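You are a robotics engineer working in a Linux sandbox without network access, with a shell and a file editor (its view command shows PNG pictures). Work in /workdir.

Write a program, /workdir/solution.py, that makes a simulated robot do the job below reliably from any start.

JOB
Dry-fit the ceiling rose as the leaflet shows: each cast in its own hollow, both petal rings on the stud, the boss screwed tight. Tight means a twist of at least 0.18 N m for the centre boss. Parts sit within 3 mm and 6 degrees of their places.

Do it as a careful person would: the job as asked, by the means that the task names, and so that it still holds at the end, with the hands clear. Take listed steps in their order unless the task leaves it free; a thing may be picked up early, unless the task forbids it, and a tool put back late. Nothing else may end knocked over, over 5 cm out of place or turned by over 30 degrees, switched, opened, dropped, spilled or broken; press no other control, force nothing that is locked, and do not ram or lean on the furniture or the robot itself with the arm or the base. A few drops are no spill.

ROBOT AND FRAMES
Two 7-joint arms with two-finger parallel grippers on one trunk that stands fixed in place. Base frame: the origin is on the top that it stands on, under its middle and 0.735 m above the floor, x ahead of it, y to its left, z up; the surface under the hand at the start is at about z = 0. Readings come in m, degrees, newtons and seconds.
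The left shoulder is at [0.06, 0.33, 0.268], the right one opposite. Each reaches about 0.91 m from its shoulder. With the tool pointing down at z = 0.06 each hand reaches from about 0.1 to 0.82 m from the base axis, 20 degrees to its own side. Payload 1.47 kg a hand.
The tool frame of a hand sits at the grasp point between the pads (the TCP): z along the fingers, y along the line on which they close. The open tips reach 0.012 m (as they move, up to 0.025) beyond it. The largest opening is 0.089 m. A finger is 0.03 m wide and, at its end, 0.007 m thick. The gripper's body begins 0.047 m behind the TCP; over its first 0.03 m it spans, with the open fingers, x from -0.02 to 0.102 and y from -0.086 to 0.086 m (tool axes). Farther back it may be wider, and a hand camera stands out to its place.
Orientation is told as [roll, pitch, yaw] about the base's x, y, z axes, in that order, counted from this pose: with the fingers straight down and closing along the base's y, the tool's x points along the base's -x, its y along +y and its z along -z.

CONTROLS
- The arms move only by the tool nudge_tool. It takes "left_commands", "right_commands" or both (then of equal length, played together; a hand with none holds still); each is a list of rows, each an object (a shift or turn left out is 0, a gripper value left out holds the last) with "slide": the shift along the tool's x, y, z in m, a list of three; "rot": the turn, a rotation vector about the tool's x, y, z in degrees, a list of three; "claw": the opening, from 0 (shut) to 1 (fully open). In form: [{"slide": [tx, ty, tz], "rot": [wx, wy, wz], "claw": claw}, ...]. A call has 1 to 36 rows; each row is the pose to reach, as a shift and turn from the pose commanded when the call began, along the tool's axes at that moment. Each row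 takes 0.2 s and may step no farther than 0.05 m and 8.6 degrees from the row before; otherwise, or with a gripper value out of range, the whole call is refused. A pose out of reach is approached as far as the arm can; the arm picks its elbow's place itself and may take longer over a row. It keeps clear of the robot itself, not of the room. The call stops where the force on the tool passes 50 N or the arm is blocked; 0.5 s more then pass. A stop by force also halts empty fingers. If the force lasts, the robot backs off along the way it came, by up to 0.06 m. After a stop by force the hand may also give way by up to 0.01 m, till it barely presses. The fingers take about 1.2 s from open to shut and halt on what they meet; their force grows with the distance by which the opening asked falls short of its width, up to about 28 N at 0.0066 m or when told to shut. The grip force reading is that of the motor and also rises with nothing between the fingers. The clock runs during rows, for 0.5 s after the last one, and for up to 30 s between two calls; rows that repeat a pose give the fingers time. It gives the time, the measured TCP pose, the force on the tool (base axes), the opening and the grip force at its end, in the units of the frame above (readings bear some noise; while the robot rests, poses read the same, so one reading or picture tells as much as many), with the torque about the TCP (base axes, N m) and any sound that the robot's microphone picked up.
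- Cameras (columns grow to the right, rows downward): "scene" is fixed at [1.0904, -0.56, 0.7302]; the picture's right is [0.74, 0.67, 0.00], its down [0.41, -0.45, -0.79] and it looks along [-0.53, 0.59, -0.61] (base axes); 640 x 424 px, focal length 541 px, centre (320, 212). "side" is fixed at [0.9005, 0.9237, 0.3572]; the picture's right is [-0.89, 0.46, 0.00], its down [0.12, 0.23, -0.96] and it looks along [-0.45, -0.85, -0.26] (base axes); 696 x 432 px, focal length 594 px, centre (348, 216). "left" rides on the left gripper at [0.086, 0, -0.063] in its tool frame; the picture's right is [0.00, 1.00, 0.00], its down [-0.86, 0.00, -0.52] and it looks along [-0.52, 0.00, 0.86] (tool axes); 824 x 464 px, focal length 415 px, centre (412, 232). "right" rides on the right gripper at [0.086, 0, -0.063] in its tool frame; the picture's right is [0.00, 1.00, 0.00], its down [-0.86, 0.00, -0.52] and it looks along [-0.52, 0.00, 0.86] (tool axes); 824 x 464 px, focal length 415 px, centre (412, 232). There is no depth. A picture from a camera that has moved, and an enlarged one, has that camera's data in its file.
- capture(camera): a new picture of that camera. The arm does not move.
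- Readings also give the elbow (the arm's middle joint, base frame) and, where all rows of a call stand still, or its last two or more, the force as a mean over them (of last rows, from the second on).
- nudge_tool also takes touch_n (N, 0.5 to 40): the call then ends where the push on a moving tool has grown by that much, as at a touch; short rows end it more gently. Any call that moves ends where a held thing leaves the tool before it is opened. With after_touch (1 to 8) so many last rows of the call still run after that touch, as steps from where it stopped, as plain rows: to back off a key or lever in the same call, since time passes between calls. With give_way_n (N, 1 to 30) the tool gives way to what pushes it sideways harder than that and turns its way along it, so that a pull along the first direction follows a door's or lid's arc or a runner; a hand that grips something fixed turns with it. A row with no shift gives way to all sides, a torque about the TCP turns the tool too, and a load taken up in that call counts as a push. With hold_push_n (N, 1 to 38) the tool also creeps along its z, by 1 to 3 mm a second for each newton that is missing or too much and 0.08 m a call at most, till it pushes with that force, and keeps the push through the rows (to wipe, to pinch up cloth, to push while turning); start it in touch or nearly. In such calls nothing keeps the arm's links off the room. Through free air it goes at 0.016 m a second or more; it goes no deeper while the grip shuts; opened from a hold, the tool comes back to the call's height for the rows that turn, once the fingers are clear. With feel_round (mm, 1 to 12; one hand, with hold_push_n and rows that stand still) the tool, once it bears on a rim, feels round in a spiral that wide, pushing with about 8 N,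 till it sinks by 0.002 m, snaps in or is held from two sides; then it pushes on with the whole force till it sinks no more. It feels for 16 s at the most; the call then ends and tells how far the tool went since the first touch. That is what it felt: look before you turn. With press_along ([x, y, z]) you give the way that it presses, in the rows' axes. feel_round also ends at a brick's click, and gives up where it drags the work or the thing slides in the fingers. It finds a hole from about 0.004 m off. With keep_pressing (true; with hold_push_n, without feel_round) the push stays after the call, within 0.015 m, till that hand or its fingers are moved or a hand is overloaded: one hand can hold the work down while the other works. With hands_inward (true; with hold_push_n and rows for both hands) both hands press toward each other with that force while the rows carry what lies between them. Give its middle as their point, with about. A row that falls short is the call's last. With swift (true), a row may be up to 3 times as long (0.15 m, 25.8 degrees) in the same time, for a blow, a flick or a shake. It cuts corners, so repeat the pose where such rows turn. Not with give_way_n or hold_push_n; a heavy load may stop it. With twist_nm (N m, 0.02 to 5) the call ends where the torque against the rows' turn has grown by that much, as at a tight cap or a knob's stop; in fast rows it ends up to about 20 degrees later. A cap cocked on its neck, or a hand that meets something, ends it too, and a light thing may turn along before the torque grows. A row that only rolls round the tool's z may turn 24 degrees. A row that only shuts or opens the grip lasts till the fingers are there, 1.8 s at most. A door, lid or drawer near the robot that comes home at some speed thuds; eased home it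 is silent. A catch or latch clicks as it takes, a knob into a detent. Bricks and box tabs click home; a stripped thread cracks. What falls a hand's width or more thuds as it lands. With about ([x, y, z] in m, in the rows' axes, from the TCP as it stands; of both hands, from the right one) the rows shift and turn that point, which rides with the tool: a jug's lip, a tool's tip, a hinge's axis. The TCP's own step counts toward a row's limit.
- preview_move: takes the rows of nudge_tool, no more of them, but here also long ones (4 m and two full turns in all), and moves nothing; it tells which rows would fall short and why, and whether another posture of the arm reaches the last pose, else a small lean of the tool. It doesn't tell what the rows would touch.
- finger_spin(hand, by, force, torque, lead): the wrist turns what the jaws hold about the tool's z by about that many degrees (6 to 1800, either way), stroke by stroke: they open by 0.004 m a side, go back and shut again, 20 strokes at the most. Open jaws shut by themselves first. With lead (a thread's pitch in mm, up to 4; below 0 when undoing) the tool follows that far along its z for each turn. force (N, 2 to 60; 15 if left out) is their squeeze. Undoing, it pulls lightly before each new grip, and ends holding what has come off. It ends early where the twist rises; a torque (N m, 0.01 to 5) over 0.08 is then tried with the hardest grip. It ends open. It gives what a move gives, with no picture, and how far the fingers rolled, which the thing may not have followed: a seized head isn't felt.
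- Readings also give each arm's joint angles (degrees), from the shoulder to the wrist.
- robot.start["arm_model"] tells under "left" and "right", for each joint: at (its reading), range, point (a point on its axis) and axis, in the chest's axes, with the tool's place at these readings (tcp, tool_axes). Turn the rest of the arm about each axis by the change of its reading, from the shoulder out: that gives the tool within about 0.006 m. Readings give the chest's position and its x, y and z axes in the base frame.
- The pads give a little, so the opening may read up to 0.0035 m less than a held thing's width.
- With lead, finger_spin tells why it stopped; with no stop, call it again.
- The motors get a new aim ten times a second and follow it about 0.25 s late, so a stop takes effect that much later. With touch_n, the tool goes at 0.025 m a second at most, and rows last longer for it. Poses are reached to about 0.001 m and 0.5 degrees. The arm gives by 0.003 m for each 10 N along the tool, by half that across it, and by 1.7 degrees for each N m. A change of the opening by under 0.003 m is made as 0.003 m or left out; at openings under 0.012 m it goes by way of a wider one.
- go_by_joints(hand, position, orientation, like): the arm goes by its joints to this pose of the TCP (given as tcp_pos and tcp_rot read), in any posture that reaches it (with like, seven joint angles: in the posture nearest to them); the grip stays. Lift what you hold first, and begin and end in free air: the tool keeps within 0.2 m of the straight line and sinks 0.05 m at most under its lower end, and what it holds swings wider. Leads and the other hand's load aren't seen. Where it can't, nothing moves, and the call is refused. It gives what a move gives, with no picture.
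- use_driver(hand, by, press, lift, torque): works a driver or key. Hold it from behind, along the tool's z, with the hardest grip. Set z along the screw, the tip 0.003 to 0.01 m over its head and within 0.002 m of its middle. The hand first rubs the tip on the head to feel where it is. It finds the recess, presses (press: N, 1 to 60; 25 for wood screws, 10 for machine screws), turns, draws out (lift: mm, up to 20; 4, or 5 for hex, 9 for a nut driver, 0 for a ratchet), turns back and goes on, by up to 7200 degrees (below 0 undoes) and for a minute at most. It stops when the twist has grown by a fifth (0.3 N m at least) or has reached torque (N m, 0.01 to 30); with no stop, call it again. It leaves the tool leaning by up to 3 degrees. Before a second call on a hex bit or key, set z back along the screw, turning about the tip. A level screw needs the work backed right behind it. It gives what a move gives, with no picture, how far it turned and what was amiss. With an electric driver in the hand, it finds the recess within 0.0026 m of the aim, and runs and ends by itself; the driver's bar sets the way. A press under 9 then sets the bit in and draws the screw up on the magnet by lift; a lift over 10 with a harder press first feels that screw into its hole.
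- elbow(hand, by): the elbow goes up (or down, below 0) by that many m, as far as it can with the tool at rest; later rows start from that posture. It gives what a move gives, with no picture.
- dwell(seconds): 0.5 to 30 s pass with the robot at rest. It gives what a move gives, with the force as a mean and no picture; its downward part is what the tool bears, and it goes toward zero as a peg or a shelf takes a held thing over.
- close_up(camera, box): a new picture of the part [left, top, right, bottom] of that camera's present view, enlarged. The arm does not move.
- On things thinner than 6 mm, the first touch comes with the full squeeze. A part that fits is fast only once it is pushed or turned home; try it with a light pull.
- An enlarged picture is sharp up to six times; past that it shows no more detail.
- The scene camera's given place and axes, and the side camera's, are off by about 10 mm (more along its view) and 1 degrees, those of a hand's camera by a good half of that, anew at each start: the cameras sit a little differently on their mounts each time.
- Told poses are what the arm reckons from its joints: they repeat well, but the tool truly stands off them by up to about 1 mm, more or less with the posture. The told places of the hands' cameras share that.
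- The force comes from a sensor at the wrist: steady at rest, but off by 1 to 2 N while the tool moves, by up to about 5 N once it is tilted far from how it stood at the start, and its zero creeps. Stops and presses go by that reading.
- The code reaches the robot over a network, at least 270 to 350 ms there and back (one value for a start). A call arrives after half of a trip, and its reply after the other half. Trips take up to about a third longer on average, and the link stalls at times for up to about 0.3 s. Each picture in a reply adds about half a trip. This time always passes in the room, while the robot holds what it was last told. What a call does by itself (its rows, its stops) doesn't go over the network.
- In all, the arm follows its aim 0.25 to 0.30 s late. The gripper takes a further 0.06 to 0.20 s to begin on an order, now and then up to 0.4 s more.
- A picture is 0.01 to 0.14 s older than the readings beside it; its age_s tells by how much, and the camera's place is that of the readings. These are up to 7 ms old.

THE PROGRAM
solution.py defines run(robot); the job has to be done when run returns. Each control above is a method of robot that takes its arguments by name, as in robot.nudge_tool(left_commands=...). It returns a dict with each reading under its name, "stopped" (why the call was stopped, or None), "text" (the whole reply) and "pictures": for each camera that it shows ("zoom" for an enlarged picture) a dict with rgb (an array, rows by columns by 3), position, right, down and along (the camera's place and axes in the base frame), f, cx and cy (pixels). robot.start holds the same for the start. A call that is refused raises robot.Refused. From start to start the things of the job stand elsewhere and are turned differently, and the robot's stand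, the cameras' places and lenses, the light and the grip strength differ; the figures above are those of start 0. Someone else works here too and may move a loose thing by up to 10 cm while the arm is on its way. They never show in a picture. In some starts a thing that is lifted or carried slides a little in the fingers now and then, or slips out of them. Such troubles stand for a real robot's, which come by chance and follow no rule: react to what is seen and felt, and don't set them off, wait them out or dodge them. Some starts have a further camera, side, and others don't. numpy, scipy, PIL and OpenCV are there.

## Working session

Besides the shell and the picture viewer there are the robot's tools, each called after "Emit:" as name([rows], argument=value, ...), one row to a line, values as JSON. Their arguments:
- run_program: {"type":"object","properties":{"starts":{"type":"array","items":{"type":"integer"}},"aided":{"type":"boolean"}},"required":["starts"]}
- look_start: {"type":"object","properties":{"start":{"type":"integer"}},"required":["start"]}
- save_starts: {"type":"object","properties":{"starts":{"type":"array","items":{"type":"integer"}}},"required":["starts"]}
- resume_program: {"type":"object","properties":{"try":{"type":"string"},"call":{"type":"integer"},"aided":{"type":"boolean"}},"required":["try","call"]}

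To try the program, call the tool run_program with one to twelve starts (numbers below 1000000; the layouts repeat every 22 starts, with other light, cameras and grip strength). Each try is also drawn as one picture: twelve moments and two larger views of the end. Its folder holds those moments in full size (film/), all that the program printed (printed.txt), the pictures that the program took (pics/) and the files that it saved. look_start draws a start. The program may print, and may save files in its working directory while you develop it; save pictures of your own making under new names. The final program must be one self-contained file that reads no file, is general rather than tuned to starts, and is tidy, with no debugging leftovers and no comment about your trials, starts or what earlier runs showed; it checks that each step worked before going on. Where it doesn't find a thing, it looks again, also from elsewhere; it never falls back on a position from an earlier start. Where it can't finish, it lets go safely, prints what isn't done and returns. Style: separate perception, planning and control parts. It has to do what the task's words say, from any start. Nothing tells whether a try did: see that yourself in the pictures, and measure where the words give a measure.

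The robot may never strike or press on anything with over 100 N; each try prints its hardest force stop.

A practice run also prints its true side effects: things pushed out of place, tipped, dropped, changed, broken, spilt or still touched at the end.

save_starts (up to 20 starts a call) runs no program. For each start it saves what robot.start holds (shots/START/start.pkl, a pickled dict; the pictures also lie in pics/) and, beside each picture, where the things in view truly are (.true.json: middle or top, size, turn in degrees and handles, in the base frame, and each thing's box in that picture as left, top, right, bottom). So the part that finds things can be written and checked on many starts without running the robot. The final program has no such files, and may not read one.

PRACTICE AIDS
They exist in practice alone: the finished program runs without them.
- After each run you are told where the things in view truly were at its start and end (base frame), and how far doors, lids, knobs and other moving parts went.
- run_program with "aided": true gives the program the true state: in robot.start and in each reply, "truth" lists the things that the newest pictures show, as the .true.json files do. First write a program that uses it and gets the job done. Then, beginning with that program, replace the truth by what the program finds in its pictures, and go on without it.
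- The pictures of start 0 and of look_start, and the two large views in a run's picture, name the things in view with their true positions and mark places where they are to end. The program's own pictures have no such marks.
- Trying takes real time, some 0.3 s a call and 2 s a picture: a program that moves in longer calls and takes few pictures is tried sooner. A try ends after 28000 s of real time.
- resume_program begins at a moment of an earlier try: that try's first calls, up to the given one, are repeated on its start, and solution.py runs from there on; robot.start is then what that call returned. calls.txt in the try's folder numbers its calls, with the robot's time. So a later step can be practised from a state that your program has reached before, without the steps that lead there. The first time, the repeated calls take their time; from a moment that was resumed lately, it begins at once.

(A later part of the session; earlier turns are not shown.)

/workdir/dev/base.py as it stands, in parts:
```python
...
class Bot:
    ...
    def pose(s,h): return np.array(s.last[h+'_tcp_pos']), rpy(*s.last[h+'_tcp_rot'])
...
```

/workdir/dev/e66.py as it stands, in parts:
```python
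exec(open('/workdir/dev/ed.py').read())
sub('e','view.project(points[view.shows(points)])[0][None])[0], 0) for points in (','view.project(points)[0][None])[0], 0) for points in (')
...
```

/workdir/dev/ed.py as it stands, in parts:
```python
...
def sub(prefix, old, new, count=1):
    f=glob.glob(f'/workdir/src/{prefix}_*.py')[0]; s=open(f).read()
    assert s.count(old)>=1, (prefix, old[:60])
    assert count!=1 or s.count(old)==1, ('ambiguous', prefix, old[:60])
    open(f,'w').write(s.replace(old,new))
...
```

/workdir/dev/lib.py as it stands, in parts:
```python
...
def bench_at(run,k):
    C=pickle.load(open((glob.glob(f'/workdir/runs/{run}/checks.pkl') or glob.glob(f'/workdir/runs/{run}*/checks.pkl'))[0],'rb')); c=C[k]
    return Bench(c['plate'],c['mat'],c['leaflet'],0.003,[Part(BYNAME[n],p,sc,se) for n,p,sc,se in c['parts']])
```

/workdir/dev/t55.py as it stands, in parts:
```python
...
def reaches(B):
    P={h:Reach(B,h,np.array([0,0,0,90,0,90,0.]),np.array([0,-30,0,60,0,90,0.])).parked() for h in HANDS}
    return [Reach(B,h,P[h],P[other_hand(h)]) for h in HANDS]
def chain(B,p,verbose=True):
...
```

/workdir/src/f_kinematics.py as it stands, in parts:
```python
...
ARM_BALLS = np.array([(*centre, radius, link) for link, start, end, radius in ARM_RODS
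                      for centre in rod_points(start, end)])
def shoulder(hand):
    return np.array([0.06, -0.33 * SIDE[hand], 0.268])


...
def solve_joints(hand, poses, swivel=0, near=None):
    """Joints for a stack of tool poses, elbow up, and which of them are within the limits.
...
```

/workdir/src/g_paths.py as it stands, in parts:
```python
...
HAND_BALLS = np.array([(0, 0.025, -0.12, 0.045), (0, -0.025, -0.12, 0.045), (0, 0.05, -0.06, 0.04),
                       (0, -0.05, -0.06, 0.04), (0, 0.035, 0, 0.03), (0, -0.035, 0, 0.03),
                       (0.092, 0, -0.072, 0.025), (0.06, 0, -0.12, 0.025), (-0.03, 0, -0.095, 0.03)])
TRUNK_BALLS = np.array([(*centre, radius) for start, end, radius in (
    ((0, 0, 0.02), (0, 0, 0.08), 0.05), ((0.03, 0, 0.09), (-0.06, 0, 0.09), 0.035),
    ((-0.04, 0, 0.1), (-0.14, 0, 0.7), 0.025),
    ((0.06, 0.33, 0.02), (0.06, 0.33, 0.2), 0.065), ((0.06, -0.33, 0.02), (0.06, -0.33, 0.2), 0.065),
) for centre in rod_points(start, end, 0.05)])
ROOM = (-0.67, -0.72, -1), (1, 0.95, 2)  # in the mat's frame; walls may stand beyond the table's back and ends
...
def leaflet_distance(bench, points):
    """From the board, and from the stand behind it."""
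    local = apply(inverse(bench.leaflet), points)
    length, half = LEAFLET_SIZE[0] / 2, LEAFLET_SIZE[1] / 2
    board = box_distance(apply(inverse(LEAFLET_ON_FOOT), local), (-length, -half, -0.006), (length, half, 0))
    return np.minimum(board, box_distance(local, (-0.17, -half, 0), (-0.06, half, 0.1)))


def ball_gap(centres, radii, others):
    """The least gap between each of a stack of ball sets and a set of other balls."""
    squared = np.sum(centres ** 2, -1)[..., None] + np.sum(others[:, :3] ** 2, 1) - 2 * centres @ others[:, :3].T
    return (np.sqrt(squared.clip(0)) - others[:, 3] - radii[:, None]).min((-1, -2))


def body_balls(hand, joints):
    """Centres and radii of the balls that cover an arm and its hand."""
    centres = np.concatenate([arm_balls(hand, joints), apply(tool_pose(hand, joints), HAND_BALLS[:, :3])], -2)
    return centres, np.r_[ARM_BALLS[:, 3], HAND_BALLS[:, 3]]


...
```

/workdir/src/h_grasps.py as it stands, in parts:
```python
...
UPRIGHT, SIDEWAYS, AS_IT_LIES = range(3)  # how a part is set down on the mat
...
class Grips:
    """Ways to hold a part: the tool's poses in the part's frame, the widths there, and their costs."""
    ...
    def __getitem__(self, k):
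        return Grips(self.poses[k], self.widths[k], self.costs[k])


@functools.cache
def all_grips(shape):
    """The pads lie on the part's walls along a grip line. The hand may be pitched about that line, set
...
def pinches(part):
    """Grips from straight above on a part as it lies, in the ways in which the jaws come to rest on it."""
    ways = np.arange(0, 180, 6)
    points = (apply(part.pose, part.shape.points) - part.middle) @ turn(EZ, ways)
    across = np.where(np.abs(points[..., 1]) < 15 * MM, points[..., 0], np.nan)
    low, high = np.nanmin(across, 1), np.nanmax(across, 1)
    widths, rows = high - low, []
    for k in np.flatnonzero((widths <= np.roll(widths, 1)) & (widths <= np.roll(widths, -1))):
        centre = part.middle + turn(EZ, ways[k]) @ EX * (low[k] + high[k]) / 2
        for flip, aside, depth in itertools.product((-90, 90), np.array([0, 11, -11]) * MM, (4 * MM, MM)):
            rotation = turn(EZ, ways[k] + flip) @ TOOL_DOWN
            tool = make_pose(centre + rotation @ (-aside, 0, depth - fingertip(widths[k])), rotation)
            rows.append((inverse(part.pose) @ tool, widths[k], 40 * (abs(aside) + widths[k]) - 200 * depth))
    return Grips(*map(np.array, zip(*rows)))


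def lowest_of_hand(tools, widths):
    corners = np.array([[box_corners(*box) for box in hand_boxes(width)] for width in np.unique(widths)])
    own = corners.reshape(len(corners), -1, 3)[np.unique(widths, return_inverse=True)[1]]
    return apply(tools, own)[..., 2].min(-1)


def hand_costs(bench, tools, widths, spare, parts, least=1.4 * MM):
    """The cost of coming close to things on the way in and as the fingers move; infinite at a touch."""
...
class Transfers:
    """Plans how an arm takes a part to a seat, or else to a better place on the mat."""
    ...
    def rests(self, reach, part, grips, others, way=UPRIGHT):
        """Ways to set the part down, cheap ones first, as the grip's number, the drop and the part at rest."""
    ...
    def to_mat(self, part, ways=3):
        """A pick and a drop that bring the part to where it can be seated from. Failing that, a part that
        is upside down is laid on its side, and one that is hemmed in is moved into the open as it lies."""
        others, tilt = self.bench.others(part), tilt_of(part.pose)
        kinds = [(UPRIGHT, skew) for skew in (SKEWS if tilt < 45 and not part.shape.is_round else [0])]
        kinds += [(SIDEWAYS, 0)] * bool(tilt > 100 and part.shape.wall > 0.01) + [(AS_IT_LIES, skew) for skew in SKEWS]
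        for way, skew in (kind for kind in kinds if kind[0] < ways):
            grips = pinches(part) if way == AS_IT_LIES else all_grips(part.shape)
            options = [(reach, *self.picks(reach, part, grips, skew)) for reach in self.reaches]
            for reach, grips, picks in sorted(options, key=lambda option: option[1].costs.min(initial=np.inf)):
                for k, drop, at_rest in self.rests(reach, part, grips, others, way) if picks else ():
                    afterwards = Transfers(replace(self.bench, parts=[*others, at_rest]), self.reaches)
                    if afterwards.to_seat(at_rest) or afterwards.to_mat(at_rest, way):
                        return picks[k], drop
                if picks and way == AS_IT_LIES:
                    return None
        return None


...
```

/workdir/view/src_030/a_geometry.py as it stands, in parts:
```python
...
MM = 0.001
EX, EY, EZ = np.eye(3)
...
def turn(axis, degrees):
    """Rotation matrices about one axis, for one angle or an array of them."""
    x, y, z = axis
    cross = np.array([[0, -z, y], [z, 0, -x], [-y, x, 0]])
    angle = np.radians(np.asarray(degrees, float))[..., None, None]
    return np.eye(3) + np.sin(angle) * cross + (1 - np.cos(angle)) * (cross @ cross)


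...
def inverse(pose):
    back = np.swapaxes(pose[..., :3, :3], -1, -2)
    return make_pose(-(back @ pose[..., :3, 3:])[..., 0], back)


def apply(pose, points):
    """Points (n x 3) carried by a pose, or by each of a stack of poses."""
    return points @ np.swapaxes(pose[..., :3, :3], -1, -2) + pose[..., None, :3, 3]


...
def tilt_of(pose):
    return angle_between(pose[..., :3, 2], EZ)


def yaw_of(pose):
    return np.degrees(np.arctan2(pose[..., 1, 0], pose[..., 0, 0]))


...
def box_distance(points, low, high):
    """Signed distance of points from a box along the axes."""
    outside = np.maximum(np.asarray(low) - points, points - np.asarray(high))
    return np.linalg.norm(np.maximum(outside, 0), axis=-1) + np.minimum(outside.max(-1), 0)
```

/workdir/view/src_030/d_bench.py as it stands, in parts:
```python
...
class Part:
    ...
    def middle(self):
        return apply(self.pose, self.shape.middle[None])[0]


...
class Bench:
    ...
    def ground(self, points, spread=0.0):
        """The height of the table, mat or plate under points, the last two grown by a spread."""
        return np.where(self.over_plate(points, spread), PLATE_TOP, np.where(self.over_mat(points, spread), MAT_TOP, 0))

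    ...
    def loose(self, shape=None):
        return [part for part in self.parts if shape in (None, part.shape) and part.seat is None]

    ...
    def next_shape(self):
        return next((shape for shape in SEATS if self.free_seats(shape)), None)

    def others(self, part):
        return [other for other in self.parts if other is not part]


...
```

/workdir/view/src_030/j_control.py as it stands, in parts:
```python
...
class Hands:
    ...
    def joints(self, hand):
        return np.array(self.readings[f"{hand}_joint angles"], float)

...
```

```bash
cd /workdir && python - <<'E'
exec(open('/workdir/dev/t55.py').read().split("if __name__")[0])
for k in (239,273,283):
    B=bench_at('031_start28',k); p=max(B.loose(B.next_shape()),key=lambda p:p.score); R=reaches(B); T=Transfers(B,R); others=B.others(p)
    print(k,tilt_of(p.pose), p.pose[:3,2], 'low', apply(p.pose,p.shape.points)[:,2].min())
    for way,grips in ((UPRIGHT,all_grips(p.shape)),(AS_IT_LIES,pinches(p))):
        for r in R:
            g,picks=T.picks(r,p,grips,0)
            print('  way',way,r.hand,len(grips.poses),len(picks), [round(w*1e3) for w in np.unique(grips.widths)], len(list(T.rests(r,p,g,others,way))) if picks else None)
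    tools=p.pose@pinches(p).poses; print(lowest_of_hand(tools,pinches(p).widths)*1e3, B.ground(p.middle[None]))
E
cat src/b_shapes.py
```

```text
239 79.31923121185017 [-0.7877 -0.5875  0.1853] low -5.818684796259771e-05
  way 0 left 768 2 [21, 52] 0
  way 0 right 768 0 [21, 52] None
  way 2 left 24 1 [23, 52] 4
  way 2 right 24 1 [23, 52] 4
[ 7.9681 10.9681  7.9681 10.9681  7.9681 10.9681  7.9681 10.9681  7.9681 10.9681  7.9681 10.9681  7.9681 10.9681  7.9681 10.9681  7.9681 10.9681  7.9681 10.9681  7.9681
 10.9681  7.9681 10.9681] [0.]
273 90.3171811172794 [-0.8095 -0.5871 -0.0055] low 7.095506433417789e-05
  way 0 left 768 0 [21, 52] None
  way 0 right 768 0 [21, 52] None
  way 2 left 24 0 [20, 52] None
  way 2 right 24 0 [20, 52] None
[6.6244 9.6244 6.6244 9.6244 6.6244 9.6244 6.6244 9.6244 6.6244 9.6244 6.6244 9.6244 6.6244 9.6244 6.6244 9.6244 6.6244 9.6244 6.6244 9.6244 6.6244 9.6244 6.6244 9.6244] [0.]
283 85.17909282301717 [-0.8016 -0.5919  0.084 ] low -7.88632767987768e-05
  way 0 left 768 1 [21, 52] 0
  way 0 right 768 0 [21, 52] None
  way 2 left 24 0 [22, 52] None
  way 2 right 24 0 [22, 52] None
[6.9196 9.9196 6.9196 9.9196 6.9196 9.9196 6.9196 9.9196 6.9196 9.9196 6.9196 9.9196 6.9196 9.9196 6.9196 9.9196 6.9196 9.9196 6.9196 9.9196 6.9196 9.9196 6.9196 9.9196] [0.]


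# ======================================================================================
# The things' shapes (drawn in millimetres)
# ======================================================================================

MAT_TOP = 9 * MM
PLATE_TOP = 26 * MM
PLATE_RADIUS = 155 * MM
HOLLOW_DEPTH = 5 * MM
STUD_HEIGHT = 40 * MM
THREAD_PITCH = 1 * MM
THREAD_TURNS = 4
MAT_SIZE = np.array([0.36, 0.90])
LEAFLET_SIZE = np.array([0.30, 0.41])
LEAFLET_LEAN = 30


def along_segments(starts, ends, spacing):
    """Points spread over segments, the segments' directions there, and their numbers."""
    counts = np.maximum(1, np.round(np.linalg.norm(ends - starts, axis=1) / spacing)).astype(int)
    which = np.repeat(np.arange(len(starts)), counts)
    share = np.concatenate([(np.arange(count) + 0.5) / count for count in counts])
    steps = (ends - starts)[which]
    return starts[which] + share[:, None] * steps, unit(steps), which


@dataclass
class Edges:
    """Edge points of a thing in its own frame. Contrast is positive where the side to the
    left of the tangent is the brighter one, and near 0 where that can't be foretold."""
    points: np.ndarray
    tangents: np.ndarray
    contrast: np.ndarray
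    trust: np.ndarray


class Sheet:
    """A flat thing, told from what is round it by a tint (weights of red, green and blue)."""

    def __init__(self, outlines, tint, spacing):
        corners = [at_height(outline, 0) for outline in outlines]
        ahead = [np.roll(outline, -1, 0) for outline in corners]
        self.points, self.tangents, _ = along_segments(np.vstack(corners), np.vstack(ahead), spacing)
        self.inward = np.cross(EZ, self.tangents)
        self.tint = np.array(tint, np.float32)
        self.middle = np.zeros(3)

    def edges(self, pose, eye):
        ones = np.ones(len(self.points))
        return Edges(self.points, self.tangents, ones, ones)


class Solid:
    """A white part, made of lofts: stacks of (outline, height). Its body is known exactly,
    its relief roughly. It stands on z = 0 and points along x."""

    CELL = 0.4 * MM
    STEPS = np.array([1, 1.8, 2.8, 4, 5.5, 7, 9, 12, 15, 19, 24, 30, 38]) * MM
    tint = None

    def __init__(self, name, body, relief=(), hole=0, grip_lines=(), wall=14, petals=0):
        self.name, self.wall, self.petals = name, wall * MM, petals
        self.grip_lines = [(np.array([x, y, 0]) * MM, way, width * MM) for x, y, way, width in grip_lines]
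        self.is_round = not grip_lines
        self.likenesses = (petals or 12) if self.is_round else 1  # turns in which it sits alike
        self.slides = [np.eye(4)]  # moves that leave it looking much the same
        lofts = [np.array([at_height(*level) for level in loft]) * MM for loft in (body, *relief)]
        self.corners = np.vstack([loft.reshape(-1, 3) for loft in lofts])
        self.low, self.high = self.corners.min(0), self.corners.max(0)
        self.middle = (self.low + self.high) / 2
        self.radius = np.linalg.norm(self.corners - self.middle, axis=1).max()
        self.slices = [a + (b - a) * share for loft in lofts for a, b in zip(loft, loft[1:])
                       for share in np.linspace(0, 1, 7)]
        self.slices.sort(key=lambda ring: ring[0, 2])
        self._draw_heights(hole)
        table = [self._loft_edges(loft, 0.3 if k else 1.0) for k, loft in enumerate(lofts)]
        table[1:] = [rows[rows[:, 2] > rows[0, 2] + 0.5 * MM] for rows in table[1:]]
        if hole:
            bore = np.array([at_height(circle(hole * MM, 16)[::-1], z) for z in (0, self.high[2])])
            table.append(self._loft_edges(bore, 1.0))
        table = np.vstack(table)
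        self.points, self.tangents, self.left, self.right = np.split(table[:, :12], 4, axis=1)
        self.trust = table[:, 12]
        self.crease = (angle_between(self.left, self.right) > 60) & (self.trust == 1)
        self.skin, self.skin_normals = self._spread_over_skin()
        self.petal_rings = [(share * self.high[0], self.high[2] - 1.5 * MM) for share in (0.5, 0.6, 0.7)]
        outside = np.vstack([self.points, self.corners])
        self.shell = outside[np.unique(np.round(outside / (7 * MM)), axis=0, return_index=True)[1]]

    @staticmethod
    def _loft_edges(rings, trust):
        """Rows of point, tangent, the normals of the faces left and right of it, and trust."""
        ahead = np.roll(rings, -1, 1)
        walls = unit(np.cross(ahead[1:] - rings[:-1], rings[1:] - ahead[:-1]))
        cap = np.broadcast_to(EZ, walls[:1].shape)
        starts, ends, left, right = (np.concatenate(pieces).reshape(-1, 3) for pieces in (
            (rings, rings[:-1]), (ahead, rings[1:]),
            (walls, cap, np.roll(walls, 1, 1)), (-cap, walls, walls)))
        points, tangents, which = along_segments(starts, ends, 2 * MM)
        return np.c_[points, tangents, left[which], right[which], np.full(len(points), trust)]

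    def _cells(self, xy):
        return (xy - self.low[:2]) / self.CELL + 3

    def _draw_heights(self, hole):
        self.heights = np.zeros((self._cells(self.high[:2])[::-1] + 4).astype(int), np.float32)
        for ring in self.slices + [at_height(circle(hole * MM), 0)] * bool(hole):
            outline = np.round(self._cells(ring[:, :2]) * 16).astype(np.int32)
            cv2.fillPoly(self.heights, [outline], float(ring[0, 2]), shift=4)
        self.core = cv2.erode(self.heights, np.ones((5, 5))) - 0.4 * MM

    def _spread_over_skin(self):
        """Points all over the surface, with normals as long as the areas that they stand for."""
        stride = int(np.sqrt(np.count_nonzero(self.heights) / 70))
        inside = (self.heights > 0).astype(np.float32)
        smooth = cv2.blur(self.heights, (stride, stride)) / (cv2.blur(inside, (stride, stride)) + 1e-6)
        slope_y, slope_x = np.gradient(smooth, self.CELL)
        rows, columns = (stride * k + stride // 2 for k in np.nonzero(inside[stride // 2::stride, stride // 2::stride]))
        xy = (np.c_[columns, rows] - 3) * self.CELL + self.low[:2]
        area = (stride * self.CELL) ** 2
        tops = np.c_[-slope_x[rows, columns], -slope_y[rows, columns], np.ones(len(xy))] * area
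        foot = np.flatnonzero((self.points[:, 2] == 0) & (self.trust == 1))
        length = np.linalg.norm(np.diff(self.points[foot], axis=0), axis=1).clip(0, 4 * MM).mean()
        foot = foot[::2]
        sides = self.left[foot] * length * self.wall
        points = [at_height(xy, self.heights[rows, columns]), at_height(xy, 0),
                  self.points[foot] + 0.25 * self.wall * EZ, self.points[foot] + 0.75 * self.wall * EZ]
        return np.vstack(points), np.vstack([tops, np.tile(-EZ * area, (len(xy), 1)), sides, sides])

    def _meets_itself(self, points, directions):
        probes = points[:, None] + directions[:, None] * self.STEPS[:, None]
        cells = np.round(self._cells(probes[..., :2])).astype(int)
        rows, columns = self.core.shape
        roof = self.core[cells[..., 1].clip(0, rows - 1), cells[..., 0].clip(0, columns - 1)]
        return ((probes[..., 2] > 0.4 * MM) & (probes[..., 2] < roof)).any(1)

    def edges(self, pose, eye):
        """The outline and the creases that show from the eye, lit from above.
        Of a part that is down in a hollow, the plate hides the foot."""
        to_eye = unit(pose[:3, :3].T @ (eye - pose[:3, 3]) - self.points)
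        left, right = (np.sum(face * to_eye, 1) > 0 for face in (self.left, self.right))
        k = np.flatnonzero((left != right) | (left & right & self.crease))
        hidden = self._meets_itself(self.points[k], to_eye[k])
        hidden |= (left != right)[k] & self._meets_itself(self.points[k], -to_eye[k])
        k = k[~hidden]
        light = [faces[k] * np.clip(1.4 * normals[k] @ pose[2, :3], 0, 1)
                 for faces, normals in ((left, self.left), (right, self.right))]
        sunk = abs(pose[2, 3] - PLATE_TOP + HOLLOW_DEPTH) < 2.4 * MM and pose[2, 2] > 0.998
        points = np.maximum(self.points[k], (-1, -1, sunk * HOLLOW_DEPTH))
        return Edges(points, self.tangents[k], light[0] - light[1], self.trust[k])

    def lowest(self, rotation):
        """How far the part reaches below its origin in these attitudes."""
        return (rotation[..., 2, :] @ self.corners.T).min(-1)


class InShade:
    """A part in the hand's shadow, which leaves open which side of an edge is the brighter."""
    tint = None

    def __init__(self, shape):
        self.shape, self.middle = shape, shape.middle

    def edges(self, pose, eye):
        edges = self.shape.edges(pose, eye)
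        return replace(edges, contrast=0 * edges.contrast, trust=3 * edges.trust)


def leaf_outline(xs, half_widths):
    side = np.c_[xs, half_widths]
    return np.vstack([side * [1, -1], side[::-1]])


def band_outline(inner, outer, half_angle):
    angles = np.linspace(-half_angle, half_angle, 17)
    return np.vstack([arc(outer, angles), arc(inner, angles[::-1])])


def turned_shape(profile, count=36, centre=(0, 0)):
    return [(circle(radius, count) + centre, z) for radius, z in profile]


def leaf(name, outline, pillow, grip_x):
    length, width = np.ptp(outline, axis=0)
    relief = [(outline * scale, z) for *scale, z in pillow]
    return Solid(name, [(outline, 0), (outline, 14)], [relief],
                 grip_lines=[(grip_x, 0, 90, width), (0, 0, 0, length)])


def petal_ring(name, radius, hub, petals):
    relief = turned_shape([(radius - 1.5, 8), (radius - 4, 10.5), (0.68 * radius, 12), (hub, 12)])
    return Solid(name, turned_shape([(radius, 0), (radius, 8)], 48),
                 [relief, turned_shape([(hub, 11), (hub, 13)], 24)], hole=3.6, wall=8, petals=petals)


def beaded_border():
    outline = band_outline(126, 144, 32) - (135, 0)
    bead = [(5.8, 14), (5.1, 17), (3.3, 19), (1, 20)]
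    beads = [turned_shape(bead, 10, centre - (135, 0)) for centre in arc(135, (np.arange(12) - 5.5) * 64 / 12)]
    lines = [(*(arc(134.55, angle) - (135, 0)), angle, 18.9) for angle in (0, -8, 8, -16, 16, -25, 25)]
    border = Solid("beaded border", [(outline, 0), (outline, 14)], beads, grip_lines=lines)
    border.slides = [flat_pose(*(arc(135 * MM, angle) - (135 * MM, 0)), 0, angle) for angle in (0, -3, 3, -6, 6)]
    border.trust *= np.where(border.trust < 1, 0.4, np.where(np.abs(border.tangents[:, 0]) > 0.8, 4, 1))
    return border


BROAD_LEAF = leaf("broad leaf", leaf_outline([-37, -29.8, -10.4, 5.8, 22.4, 37], [7.5, 11.4, 19.3, 21, 15.1, 2.2]),
                  [(1, 1, 14), (0.92, 0.78, 17), (0.55, 0.4, 20)], 2)
SLIM_LEAF = leaf("slim leaf", leaf_outline([-26, -20.5, -7.4, 4.2, 16, 26], [3.8, 5.9, 9.66, 10.5, 7.5, 1.1]),
                 [(1, 1, 14), (0.86, 0.8, 17.5), (0.45, 0.5, 20.3)], 1)
FLOWER = Solid("flower", turned_shape([(15, 0), (15, 14)]),
               [turned_shape([(14, 14), (12.5, 16.3), (9, 18), (2, 19)], 24)], petals=6)
BORDER = beaded_border()
LARGE_RING = petal_ring("large petal ring", 29, 12.2, 12)
SMALL_RING = petal_ring("small petal ring", 20, 8.4, 8)
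BOSS_PROFILE = np.array([(13.1, 0), (13.7, 3), (13.6, 13), (12.7, 18), (10, 23), (6.5, 27), (3.5, 29), (0.5, 30)])
BOSS = Solid("boss", turned_shape(BOSS_PROFILE, 24), wall=17)
BOSS_FLANK = MM * np.array([at_height(circle(np.interp(z, BOSS_PROFILE[:, 1], BOSS_PROFILE[:, 0]), 48), z)
                            for z in np.linspace(2, 26, 14)])

QUARTERS = np.arange(4) * 90
SEATS = {  # in the plate's frame, in the order of the leaflet's steps
    BROAD_LEAF: flat_pose(*arc(76 * MM, QUARTERS).T, -HOLLOW_DEPTH, QUARTERS),
    SLIM_LEAF: flat_pose(*arc(73 * MM, QUARTERS + 45).T, -HOLLOW_DEPTH, QUARTERS + 45),
    FLOWER: flat_pose(*arc(131 * MM, QUARTERS + 45).T, -HOLLOW_DEPTH, QUARTERS + 45),
    BORDER: flat_pose(*arc(135 * MM, QUARTERS).T, -HOLLOW_DEPTH, QUARTERS),
    LARGE_RING: flat_pose(0, 0, 1 * MM, 0)[None],
    SMALL_RING: flat_pose(0, 0, 15 * MM, 0)[None],
    BOSS: flat_pose(0, 0, 29 * MM + THREAD_TURNS * THREAD_PITCH, 0)[None],  # where it meets the thread
}
PART_COUNT = sum(map(len, SEATS.values()))


def on_stud(shape):
    return len(SEATS[shape]) == 1


def plate_sheet():
    hollows = [
        (leaf_outline([38.2, 48.8, 65, 82, 99, 113.6], [7.9, 13.5, 20, 21.8, 15.7, 2.6]), 0),
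        (leaf_outline([46.2, 56.8, 65.7, 77.2, 89.3, 99.5], [4.5, 8, 10.5, 11.3, 8.2, 1.5]), 45),
        (circle(15.8, 24) + (131, 0), 45),
        (band_outline(125.2, 144.8, 32.32), 0)]
    outlines = [outline[::-1] @ turn(EZ, angle + quarter)[:2, :2].T * MM
                for outline, angle in hollows for quarter in QUARTERS]
    return Sheet([circle(PLATE_RADIUS, 120), *outlines], (-0.3, 0, 1), 6 * MM)


def rectangle(size):
    return np.array([[-1, -1], [1, -1], [1, 1], [-1, 1]]) * size / 2


PLATE = plate_sheet()
MAT = Sheet([rectangle(MAT_SIZE)[::-1]], (1, 0, -0.7), 12 * MM)
LEAFLET = Sheet([rectangle(LEAFLET_SIZE)], (-0.3, 0, 1), 8 * MM)
```

```bash
cd /workdir && cat src/f_kinematics.py; python - <<'E'
exec(open('/workdir/dev/t55.py').read().split("if __name__")[0])
def rooms(self,joints):
        centres, radii = body_balls(self.hand, joints)
        link = np.r_[ARM_BALLS[:, 4], [6] * len(HAND_BALLS)]
        arm, upper, outer, wrist = (link > 0) & (link < 6), link == 1, link >= 3, link >= 5
        sway = 2 + 14 * np.exp(-np.abs(joints[:, 1]) / 7)
        swayed = [(centres[:, upper] - shoulder(self.hand)) @ turn(EZ, way * sway) + shoulder(self.hand) for way in (-1, 1)]
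        leaflet = leaflet_distance(self.bench, np.hstack([centres[:, arm], *swayed]))
        itself = np.linalg.norm(centres[:, wrist, None] - centres[:, None, link <= 1], axis=-1)
        return np.array([
            (leaflet - np.r_[radii[arm], radii[upper], radii[upper]]).min(1) - self.margin,
            (centres[:, arm, 2] - radii[arm] - self.bench.ground(centres[:, arm], 0.05)).min(1) - 0.042,
            (-box_distance(apply(inverse(self.bench.mat), centres), *ROOM) - radii).min(1),
            ball_gap(centres[:, outer], radii[outer], TRUNK_BALLS) - 0.01,
            ball_gap(centres, radii, self.other) - 0.04,
            (itself - radii[wrist, None] - radii[link <= 1]).min((1, 2)) - 0.02]).T
for k in (273,):
    B=bench_at('031_start28',k); p=max(B.loose(B.next_shape()),key=lambda p:p.score); R=reaches(B); T=Transfers(B,R); others=B.others(p)
    print(B.mat, apply(inverse(B.mat),p.middle[None]))
    g=pinches(p); tools=p.pose@g.poses
    hc=hand_costs(B,tools,g.widths,16*MM,others); print(g.widths*1e3,hc)
    for r in R:
        print(r.hand,r.turning_range)
        for i in range(0,len(tools),2):
            s=''
            for sw in (0,-15,-30,-45,20,45):
                q,ok=solve_joints(r.hand,tools[i:i+1],sw); 
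                s+=' | '+(str((rooms(r,q)[0]*1e3).round().astype(int).clip(-99,9).tolist())+'q0=%d'%q[0,0] if ok[0] else 'x')
            print(i,round(g.widths[i]*1e3),round(yaw_of(tools[i])),s[:230])
E
```

```text
# ======================================================================================
# Planning: the arms' geometry
# ======================================================================================

SIDE = {"left": -1, "right": 1}
LINK_OFFSETS = np.array([[0, 0, 0], [0, 0, 0], [0, 0, 0.293], [0.0525, 0, 0], [-0.0775, 0, 0.3426],
                         [0, 0, 0], [-0.076, 0, 0.0969], [0, 0, 0.1498]])
JOINT_LOW = np.array([-170, -36, -170, 31, -170, -90, -168])  # leaning far back, the elbow might meet a wall
JOINT_HIGH = np.array([170, 112, 170, 176, 170, 172, 168])
TOOL_DOWN = np.diag([-1.0, 1, -1])

# Rods (link, one end, the other end, radius) that cover the right arm; the left mirrors it.
ARM_RODS = [
    (0, (0, -0.004, 0), (0, 0.03, 0), 0.058),
    (1, (0.018, 0.08, -0.015), (0.012, 0.08, 0.118), 0.045),
    (1, (-0.018, 0.08, -0.015), (-0.012, 0.08, 0.118), 0.045),
    (1, (0.014, 0.035, 0.11), (-0.014, 0.035, 0.11), 0.047),
    (1, (0, 0, 0.11), (0, 0, 0.19), 0.047),
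    (2, (0, 0.01, -0.07), (0.015, 0.025, -0.02), 0.048),
    (2, (0.0525, 0.022, 0), (0.0525, -0.02, 0), 0.050),
    (3, (0, -0.066, 0), (-0.0775, -0.066, 0.09), 0.048),
    (3, (-0.0775, 0, 0.09), (-0.0775, 0, 0.20), 0.048),
    (4, (0, -0.03, -0.11), (0, -0.06, -0.07), 0.042),
    (4, (0, -0.06, -0.04), (0, -0.06, 0), 0.046),
    (5, (0, 0, 0), (-0.076, 0, 0), 0.050),
    (5, (-0.076, 0, 0.04), (-0.076, 0, 0.10), 0.048),
]


def rod_points(start, end, spacing=0.04):
    return np.linspace(start, end, 2 + int(np.linalg.norm(np.subtract(end, start)) / spacing))


ARM_BALLS = np.array([(*centre, radius, link) for link, start, end, radius in ARM_RODS
                      for centre in rod_points(start, end)])


def shoulder(hand):
    return np.array([0.06, -0.33 * SIDE[hand], 0.268])


def arm_frames(hand, joints):
    """The tool's pose, and the origin, axes and joint axis of each link, for stacks of joints."""
    origin = np.broadcast_to(shoulder(hand), joints.shape[:-1] + (3,))
    rotation = np.broadcast_to(np.eye(3), joints.shape[:-1] + (3, 3))
    origins, rotations, axes = [], [], []
    for k in range(7):
        axis = EY if k % 2 else EZ * SIDE[hand]
        origin = origin + rotation @ LINK_OFFSETS[k]
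        rotation = rotation @ turn(axis, joints[..., k])
        origins.append(origin)
        rotations.append(rotation)
        axes.append(rotation @ axis)
    tool = make_pose(origin + rotation @ LINK_OFFSETS[7], rotation @ np.diag([-1.0, -1, 1]))
    return tool, np.stack(origins, -2), np.stack(rotations, -3), np.stack(axes, -2)


def tool_pose(hand, joints):
    return arm_frames(hand, joints)[0]


def arm_balls(hand, joints):
    """Centres of the balls that cover the arm."""
    _, origins, rotations, _ = arm_frames(hand, joints)
    link, centres = ARM_BALLS[:, 4].astype(int), ARM_BALLS[:, :3] * (1, SIDE[hand], 1)
    return origins[..., link, :] + (rotations[..., link, :, :] @ centres[..., None])[..., 0]


def solve_joints(hand, poses, swivel=0, near=None):
    """Joints for a stack of tool poses, elbow up, and which of them are within the limits.
    The third joint is held at the swivel, or where the joints to start from have it."""
    side = SIDE[hand]
    to_wrist = poses[:, :3, 3] - 0.2467 * poses[:, :3, 2] - shoulder(hand)
    if near is None:
        heading = np.degrees(np.arctan2(to_wrist[:, 1], to_wrist[:, 0]))
        facing = np.degrees(np.arctan2(poses[:, 1, 0] + poses[:, 0, 1], poses[:, 0, 0] - poses[:, 1, 1]))
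        joints = np.tile([0.0, 20, swivel, 90, 0, 70, 0], (len(poses), 1))
        joints[:, 0], joints[:, 6] = side * heading - swivel, side * (heading - facing)
    else:
        joints = np.array(np.broadcast_to(near, (len(poses), 7)))
    busy = np.flatnonzero(np.linalg.norm(to_wrist, axis=1) < 0.73)
    solved = np.zeros(len(poses), bool)
    for _ in range(40):
        if not len(busy):
            break
        tool, origins, _, axes = arm_frames(hand, joints[busy])
        error = np.c_[poses[busy, :3, 3] - tool[:, :3, 3],
                      0.3 * rotation_vector(poses[busy, :3, :3] @ np.swapaxes(tool[:, :3, :3], 1, 2))]
        slope = np.concatenate([np.cross(axes, tool[:, None, :3, 3] - origins), 0.3 * axes], -1)
        slope[:, 2] = 0
        step = (slope @ np.linalg.solve(np.swapaxes(slope, 1, 2) @ slope + 1e-4 * np.eye(6), error[..., None]))[..., 0]
        joints[busy] += np.degrees(step) * np.minimum(1, 0.5 / (np.abs(step).max(1, keepdims=True) + 1e-9))
        joints[busy, 3] = joints[busy, 3].clip(27, 180)
        solved[busy] = np.abs(error).max(1) < 1e-4
        busy = busy[~solved[busy]]
    if near is None:
        joints[:, ::2] = (joints[:, ::2] + 180) % 360 - 180
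    return joints, solved & np.all((joints > JOINT_LOW) & (joints < JOINT_HIGH), 1)
[[ 0.7055 -0.7087  0.      0.5377]
 [ 0.7087  0.7055  0.     -0.1823]
 [ 0.      0.      1.      0.009 ]
 [ 0.      0.      0.      1.    ]] [[-0.1953  0.3999  0.0016]]
[20.3874 20.3874 20.3874 20.3874 20.3874 20.3874 20.3874 20.3874 20.3874 20.3874 20.3874 20.3874 52.2068 52.2068 52.2068 52.2068 52.2068 52.2068 52.2068 52.2068 52.2068
 52.2068 52.2068 52.2068] [inf inf inf inf inf inf inf inf inf inf inf inf inf inf inf inf  0.  0. inf inf  0.  0. inf inf]
left (np.float64(-168.0), np.float64(168.0))
0 20 126  | [9, 9, 9, -20, 9, 9]q0=81 | [9, 9, 9, -20, 9, 9]q0=96 | [9, 9, 9, -20, 9, 9]q0=112 | [9, 9, 9, -20, 9, 9]q0=128 | [9, 9, 9, -20, 9, 9]q0=60 | [9, 9, 9, -20, 9, 9]q0=34
2 20 126  | [9, 9, 9, -21, 9, 9]q0=80 | [9, 9, 9, -21, 9, 9]q0=96 | [9, 9, 9, -21, 9, 9]q0=111 | [9, 9, 9, -21, 9, 9]q0=127 | [9, 9, 9, -21, 9, 9]q0=59 | [9, 9, 9, -21, 9, 9]q0=33
4 20 126  | [9, 9, 9, -16, 9, 9]q0=82 | [9, 9, 9, -16, 9, 9]q0=97 | [9, 9, 9, -16, 9, 9]q0=112 | [9, 9, 9, -16, 9, 9]q0=128 | [9, 9, 9, -16, 9, 9]q0=61 | [9, 9, 9, -16, 9, 9]q0=35
6 20 -54  | [9, 9, 9, -3, 9, 9]q0=81 | [9, 9, 9, -3, 9, 9]q0=96 | [9, 9, 9, -3, 9, 9]q0=112 | [9, 9, 9, -3, 9, 9]q0=128 | [9, 9, 9, -3, 9, 9]q0=60 | [9, 9, 9, -3, 9, 9]q0=34
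8 20 -54  | [9, 9, 9, -14, 9, 9]q0=82 | [9, 9, 9, -14, 9, 9]q0=97 | [9, 9, 9, -14, 9, 9]q0=112 | [9, 9, 9, -14, 9, 9]q0=128 | [9, 9, 9, -14, 9, 9]q0=61 | [9, 9, 9, -14, 9, 9]q0=35
10 20 -54  | [9, 9, 9, 8, 9, 9]q0=80 | [9, 9, 9, 8, 9, 9]q0=96 | [9, 9, 9, 8, 9, 9]q0=111 | [9, 9, 9, 8, 9, 9]q0=127 | [9, 9, 9, 8, 9, 9]q0=59 | [9, 9, 9, 8, 9, 9]q0=33
12 52 -144  | [9, 9, 9, -28, 9, 9]q0=81 | [9, 9, 9, -28, 9, 9]q0=96 | [9, 9, 9, -28, 9, 9]q0=112 | [9, 9, 9, -28, 9, 9]q0=128 | [9, 9, 9, -28, 9, 9]q0=60 | [9, 9, 9, -28, 9, 9]q0=34
14 52 -144  | [9, 9, 9, -18, 9, 9]q0=79 | [9, 9, 9, -18, 9, 9]q0=95 | [9, 9, 9, -18, 9, 9]q0=110 | [9, 9, 9, -18, 9, 9]q0=126 | [9, 9, 9, -18, 9, 9]q0=59 | [9, 9, 9, -18, 9, 9]q0=32
16 52 -144  | [9, 9, 9, -36, 9, 9]q0=82 | [9, 9, 9, -36, 9, 9]q0=98 | [9, 9, 9, -36, 9, 9]q0=114 | [9, 9, 9, -36, 9, 9]q0=130 | [9, 9, 9, -36, 9, 9]q0=61 | [9, 9, 9, -36, 9, 9]q0=35
18 52 36  | [9, 9, 9, -28, 9, 9]q0=81 | [9, 9, 9, -28, 9, 9]q0=96 | [9, 9, 9, -28, 9, 9]q0=112 | [9, 9, 9, -28, 9, 9]q0=128 | [9, 9, 9, -28, 9, 9]q0=60 | [9, 9, 9, -28, 9, 9]q0=34
20 52 36  | [9, 9, 9, -36, 9, 9]q0=82 | [9, 9, 9, -36, 9, 9]q0=98 | [9, 9, 9, -36, 9, 9]q0=114 | [9, 9, 9, -36, 9, 9]q0=130 | [9, 9, 9, -36, 9, 9]q0=61 | [9, 9, 9, -36, 9, 9]q0=35
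22 52 36  | [9, 9, 9, -18, 9, 9]q0=79 | [9, 9, 9, -18, 9, 9]q0=95 | [9, 9, 9, -18, 9, 9]q0=110 | [9, 9, 9, -18, 9, 9]q0=126 | [9, 9, 9, -18, 9, 9]q0=59 | [9, 9, 9, -18, 9, 9]q0=32
right (np.float64(-56.0), np.float64(168.0))
0 20 126  | [9, 9, 9, -20, 9, 9]q0=79 | [9, 9, 9, -20, 9, 9]q0=92 | [9, 9, 9, -20, 9, 9]q0=106 | [9, 9, 9, -20, 9, 9]q0=120 | [9, 9, 9, -20, 9, 9]q0=60 | [9, 9, 9, -20, 9, 9]q0=37
2 20 126  | [9, 9, 9, -21, 9, 9]q0=77 | [9, 9, 9, -21, 9, 9]q0=91 | [9, 9, 9, -21, 9, 9]q0=104 | [9, 9, 9, -21, 9, 9]q0=117 | [9, 9, 9, -21, 9, 9]q0=59 | [9, 9, 9, -21, 9, 9]q0=37
4 20 126  | [9, 9, 9, -16, 9, 9]q0=80 | [9, 9, 9, -16, 9, 9]q0=94 | [9, 9, 9, -16, 9, 9]q0=108 | [9, 9, 9, -16, 9, 9]q0=122 | [9, 9, 9, -16, 9, 9]q0=61 | [9, 9, 9, -16, 9, 9]q0=38
6 20 -54  | [9, 9, 9, -3, 9, 9]q0=79 | [9, 9, 9, -3, 9, 9]q0=92 | [9, 9, 9, -3, 9, 9]q0=106 | [9, 9, 9, -3, 9, 9]q0=120 | [9, 9, 9, -3, 9, 9]q0=60 | [9, 9, 9, -3, 9, 9]q0=37
8 20 -54  | [9, 9, 9, -14, 9, 9]q0=80 | [9, 9, 9, -14, 9, 9]q0=94 | [9, 9, 9, -14, 9, 9]q0=108 | [9, 9, 9, -14, 9, 9]q0=122 | [9, 9, 9, -14, 9, 9]q0=61 | [9, 9, 9, -14, 9, 9]q0=38
10 20 -54  | [9, 9, 9, 8, 9, 9]q0=77 | [9, 9, 9, 8, 9, 9]q0=91 | [9, 9, 9, 8, 9, 9]q0=104 | [9, 9, 9, 8, 9, 9]q0=117 | [9, 9, 9, 8, 9, 9]q0=59 | [9, 9, 9, 8, 9, 9]q0=37
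12 52 -144  | [9, 9, 9, -28, 9, 9]q0=78 | [9, 9, 9, -28, 9, 9]q0=92 | [9, 9, 9, -28, 9, 9]q0=106 | [9, 9, 9, -28, 9, 9]q0=120 | [9, 9, 9, -28, 9, 9]q0=60 | [9, 9, 9, -28, 9, 9]q0=37
14 52 -144  | [9, 9, 9, -18, 9, 9]q0=77 | [9, 9, 9, -18, 9, 9]q0=91 | [9, 9, 9, -18, 9, 9]q0=105 | [9, 9, 9, -18, 9, 9]q0=119 | [9, 9, 9, -18, 9, 9]q0=58 | [9, 9, 9, -18, 9, 9]q0=35
16 52 -144  | [9, 9, 9, -36, 9, 9]q0=80 | [9, 9, 9, -36, 9, 9]q0=94 | [9, 9, 9, -36, 9, 9]q0=107 | [9, 9, 9, -36, 9, 9]q0=120 | [9, 9, 9, -36, 9, 9]q0=62 | [9, 9, 9, -36, 9, 9]q0=40
18 52 36  | [9, 9, 9, -28, 9, 9]q0=78 | [9, 9, 9, -28, 9, 9]q0=92 | [9, 9, 9, -28, 9, 9]q0=106 | [9, 9, 9, -28, 9, 9]q0=120 | [9, 9, 9, -28, 9, 9]q0=60 | [9, 9, 9, -28, 9, 9]q0=37
20 52 36  | [9, 9, 9, -36, 9, 9]q0=80 | [9, 9, 9, -36, 9, 9]q0=94 | [9, 9, 9, -36, 9, 9]q0=107 | [9, 9, 9, -36, 9, 9]q0=120 | [9, 9, 9, -36, 9, 9]q0=62 | [9, 9, 9, -36, 9, 9]q0=40
22 52 36  | [9, 9, 9, -18, 9, 9]q0=77 | [9, 9, 9, -18, 9, 9]q0=91 | [9, 9, 9, -18, 9, 9]q0=105 | [9, 9, 9, -18, 9, 9]q0=119 | [9, 9, 9, -18, 9, 9]q0=58 | [9, 9, 9, -18, 9, 9]q0=35
```

```bash
cd /workdir && cat dev/ed.py && python - <<'E'
exec(open('/workdir/dev/ed.py').read())
sub('h',"""        return Grips(self.poses[k], self.widths[k], self.costs[k])
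""","""        return Grips(self.poses[k], self.widths[k], self.costs[k])

    def __add__(self, more):
        return Grips(np.r_[self.poses, more.poses], np.r_[self.widths, more.widths], np.r_[self.costs, more.costs + 1])
""")
sub('h',"np.array([0, 11, -11]) * MM, (4 * MM, MM)):","np.array([0, 11, -11]) * MM, np.array([4, 1, -1]) * MM):")
sub('h',"grips = pinches(part) if way == AS_IT_LIES else all_grips(part.shape)","grips = pinches(part) + all_grips(part.shape) if way == AS_IT_LIES else all_grips(part.shape)")
E
python - <<'E'
exec(open('/workdir/dev/t55.py').read().split("if __name__")[0])
for k in [239, 273, 283, 310, 323, 355, 365, 398, 416]:
    B=bench_at('031_start28',k); p=max(B.loose(B.next_shape()),key=lambda p:p.score); print(k,round(tilt_of(p.pose)),chain(B,p))
E
```

```text
import glob
def sub(prefix, old, new, count=1):
    f=glob.glob(f'/workdir/src/{prefix}_*.py')[0]; s=open(f).read()
    assert s.count(old)>=1, (prefix, old[:60])
    assert count!=1 or s.count(old)==1, ('ambiguous', prefix, old[:60])
    open(f,'w').write(s.replace(old,new))
def between(prefix, start, end, new):
    """Replace from start up to (not including) end."""
    f=glob.glob(f'/workdir/src/{prefix}_*.py')[0]; s=open(f).read()
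    assert s.count(start)==1, (s.count(start), start)
    a=s.index(start); b=len(s) if end is None else s.index(end,a+1)
    open(f,'w').write(s[:a]+new+s[b:])
239 79 ['l w23 sk0 t0/0 ->None lean 79 3s', 'l w52 sk0 t7/45 ->None lean 30 1s', 'r w21 sk0 t0/0 ->3 lean 0 0s']
273 90 ['l w20 sk0 t0/0 ->None lean 90 3s', 'r w52 sk0 t7/60 ->None lean 30 1s', 'r w52 sk0 t0/0 ->3 lean 0 0s']
283 85 ['l w22 sk0 t0/0 ->None lean 85 3s', 'r w52 sk0 t6/60 ->None lean 30 2s', 'r w52 sk0 t0/0 ->3 lean 0 0s']
310 85 ['l w22 sk0 t0/0 ->None lean 85 3s', 'r w52 sk0 t10/45 ->None lean 30 1s', 'r w21 sk0 t0/0 ->3 lean 0 0s']
323 85 ['l w22 sk0 t0/0 ->None lean 85 3s', 'r w52 sk0 t7/60 ->None lean 30 1s', 'r w52 sk0 t0/0 ->3 lean 0 0s']
355 87 ['l w21 sk0 t0/0 ->None lean 87 3s', 'r w52 sk0 t8/60 ->None lean 30 1s', 'r w52 sk0 t0/0 ->3 lean 0 0s']
365 85 ['l w22 sk0 t0/0 ->None lean 85 3s', 'r w52 sk0 t6/60 ->None lean 30 1s', 'r w52 sk0 t0/0 ->3 lean 0 0s']
398 81 ['l w23 sk0 t0/0 ->None lean 81 3s', 'l w52 sk0 t8/45 ->None lean 30 1s', 'r w21 sk0 t0/0 ->3 lean 0 0s']
416 85 ['l w21 sk0 t0/0 ->None lean 85 3s', 'r w52 sk0 t7/60 ->None lean 30 1s', 'r w52 sk0 t0/0 ->3 lean 0 0s']
```

```bash
cd /workdir && python - <<'E'
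exec(open('/workdir/dev/ed.py').read())
sub('h',"more.costs + 1])","more.costs])")
E
./lg 031_start22 'plate fit\|HOVER\|BETWEEN\|CHECK\|DOWN\|HOME\|REVIEW\|SEEN\|TRUE\|SPIN\|STRAY' 200 | awk '/CHAOS drop flower/{c++} c>=1' | head -50; tail -5 runs/031_start22/printed.txt
```

```text
[ 527] CHAOS drop flower [ 0.4421 -0.1749  0.1005] r 0.221
[ 527] HITCH Hitch('the flower slipped out of the fingers')
[ 534] SEARCH flower 1
[ 549] SEARCH flower 2
[ 616] SURVEY 18 18 [([0.11, 0.33], 0.14), ([0.24, 0.2], 0.11), ([0.1, 0.35], 0.1)]
[ 623] SURVEY 18 18 [([0.24, 0.2], 0.11), ([0.3, 0.11], 0.05), ([0.3, -0.04], 0.04)]
[ 630] SURVEY 18 18 [([0.3, 0.11], 0.05), ([0.3, -0.04], 0.04), ([0.1, -0.32], 0.08)]
[ 634] SURVEY 18 18 [([0.3, -0.04], 0.04), ([0.1, -0.32], 0.08), ([0.73, 0.33], 0.03)]
[ 640] SURVEY 18 19 [([0.1, -0.32], 0.08), ([0.73, 0.33], 0.03), ([0.32, -0.05], 0.03)]
[ 640] SEARCH flower 3
[ 655] SEARCH flower 4
[ 705] SURVEY 18 19 [([0.54, -0.24], 0.37), ([0.54, -0.24], 0.35), ([0.54, -0.23], 0.34)]
[ 714] SURVEY 18 19 [([0.19, -0.24], 0.23), ([0.1, -0.32], 0.11), ([0.09, 0.36], 0.11)]
[ 721] SURVEY 18 19 [([0.1, -0.32], 0.11), ([0.09, 0.36], 0.11), ([0.29, 0.14], 0.04)]
[ 721] SURVEY 18 19 [([0.09, 0.36], 0.11), ([0.29, 0.14], 0.04), ([0.29, -0.15], 0.04)]
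[ 721] SURVEY 18 19 [([0.29, 0.14], 0.04), ([0.29, -0.15], 0.04), ([0.68, 0.15], 0.02)]
[ 726] SEARCH flower 5
[ 744] SEARCH flower 6
[ 787] SURVEY 18 18 [([0.44, -0.16], 0.22), ([0.29, 0.09], 0.13), ([0.68, 0.26], 0.1)]
[ 794] SURVEY 18 18 [([0.29, 0.09], 0.13), ([0.68, 0.26], 0.1), ([0.1, 0.36], 0.17)]
[ 798] SURVEY 18 18 [([0.68, 0.26], 0.1), ([0.1, 0.36], 0.17), ([0.11, 0.34], 0.16)]
[ 803] SURVEY 18 18 [([0.1, 0.36], 0.17), ([0.11, 0.34], 0.16), ([0.1, -0.36], 0.15)]
[ 803] SURVEY 18 18 [([0.1, -0.36], 0.15), ([0.11, -0.33], 0.12), ([0.1, 0.33], 0.11)]
[ 803] SEARCH flower 7
[ 814] SEARCH flower 8
[ 864] SURVEY 18 18 [([0.43, -0.15], 0.32), ([0.29, 0.09], 0.14), ([0.68, 0.27], 0.1)]
[ 873] SURVEY 18 18 [([0.29, 0.09], 0.14), ([0.68, 0.27], 0.1), ([0.1, 0.36], 0.18)]
[ 878] SURVEY 18 18 [([0.68, 0.27], 0.1), ([0.1, 0.36], 0.18), ([0.11, 0.34], 0.16)]
[ 882] SURVEY 18 19 [([0.1, 0.36], 0.18), ([0.11, 0.34], 0.16), ([0.29, 0.01], 0.07)]
[ 882] SURVEY 18 19 [([0.29, 0.01], 0.07), ([0.11, -0.33], 0.12), ([0.1, -0.36], 0.12)]
[ 887] SEARCH flower 9
[ 900] SEARCH flower 10
[ 950] SURVEY 18 18 [([0.43, -0.15], 0.33), ([0.29, 0.09], 0.15), ([0.68, 0.27], 0.11)]
[ 958] SURVEY 18 18 [([0.29, 0.09], 0.15), ([0.68, 0.27], 0.11), ([0.1, 0.36], 0.18)]
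[ 962] SURVEY 18 18 [([0.68, 0.27], 0.11), ([0.1, 0.36], 0.18), ([0.11, 0.34], 0.16)]
[ 967] SURVEY 18 18 [([0.1, 0.36], 0.18), ([0.11, 0.34], 0.16), ([0.1, -0.36], 0.15)]
[ 968] SURVEY 18 18 [([0.1, -0.36], 0.15), ([0.11, -0.33], 0.12), ([0.29, 0.01], 0.06)]
[ 968] SEARCH flower 11
[ 980] PLAN flower [ 0.6879 -0.1776  0.0157] tilt 30 sc 0.66 right tilts 1 30 seat 0 open 0.046
[ 987] PLAN flower [ 0.6888 -0.1775  0.0157] tilt 30 sc 0.89 right tilts 1 30 seat 0 open 0.046
[1001] PLAN flower [ 0.442  -0.2039  0.0185] tilt 0 sc 0.47 right tilts 0 0 seat 1 open 0.046
[1010] SEARCH flower 1
[1023] SEARCH flower 2
[1064] SURVEY 18 18 [([0.11, 0.33], 0.15), ([0.24, 0.2], 0.11), ([0.1, 0.35], 0.11)]
[1065] SURVEY 18 18 [([0.24, 0.2], 0.11), ([0.73, 0.33], 0.05), ([0.1, -0.32], 0.09)]
[1074] SURVEY 18 18 [([0.73, 0.33], 0.05), ([0.1, -0.32], 0.09), ([0.19, -0.22], 0.09)]
[1079] SURVEY 18 18 [([0.1, -0.32], 0.09), ([0.19, -0.22], 0.09), ([0.69, 0.26], 0.02)]
[1079] SURVEY 18 18 [([0.19, -0.22], 0.09), ([0.69, 0.26], 0.02), ([0.12, 0.26], 0.04)]
[1079] SEARCH flower 3
[1094] SEARCH flower 4
Hitch: the slim leaf slipped out of the fingers
Hitch: the flower slipped out of the fingers
Not done: 1 x flower not in place; 4 x beaded border not in place; 1 x large petal ring not in place; 1 x small petal ring not in place; 1 x boss not in place; the boss is not tight
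```

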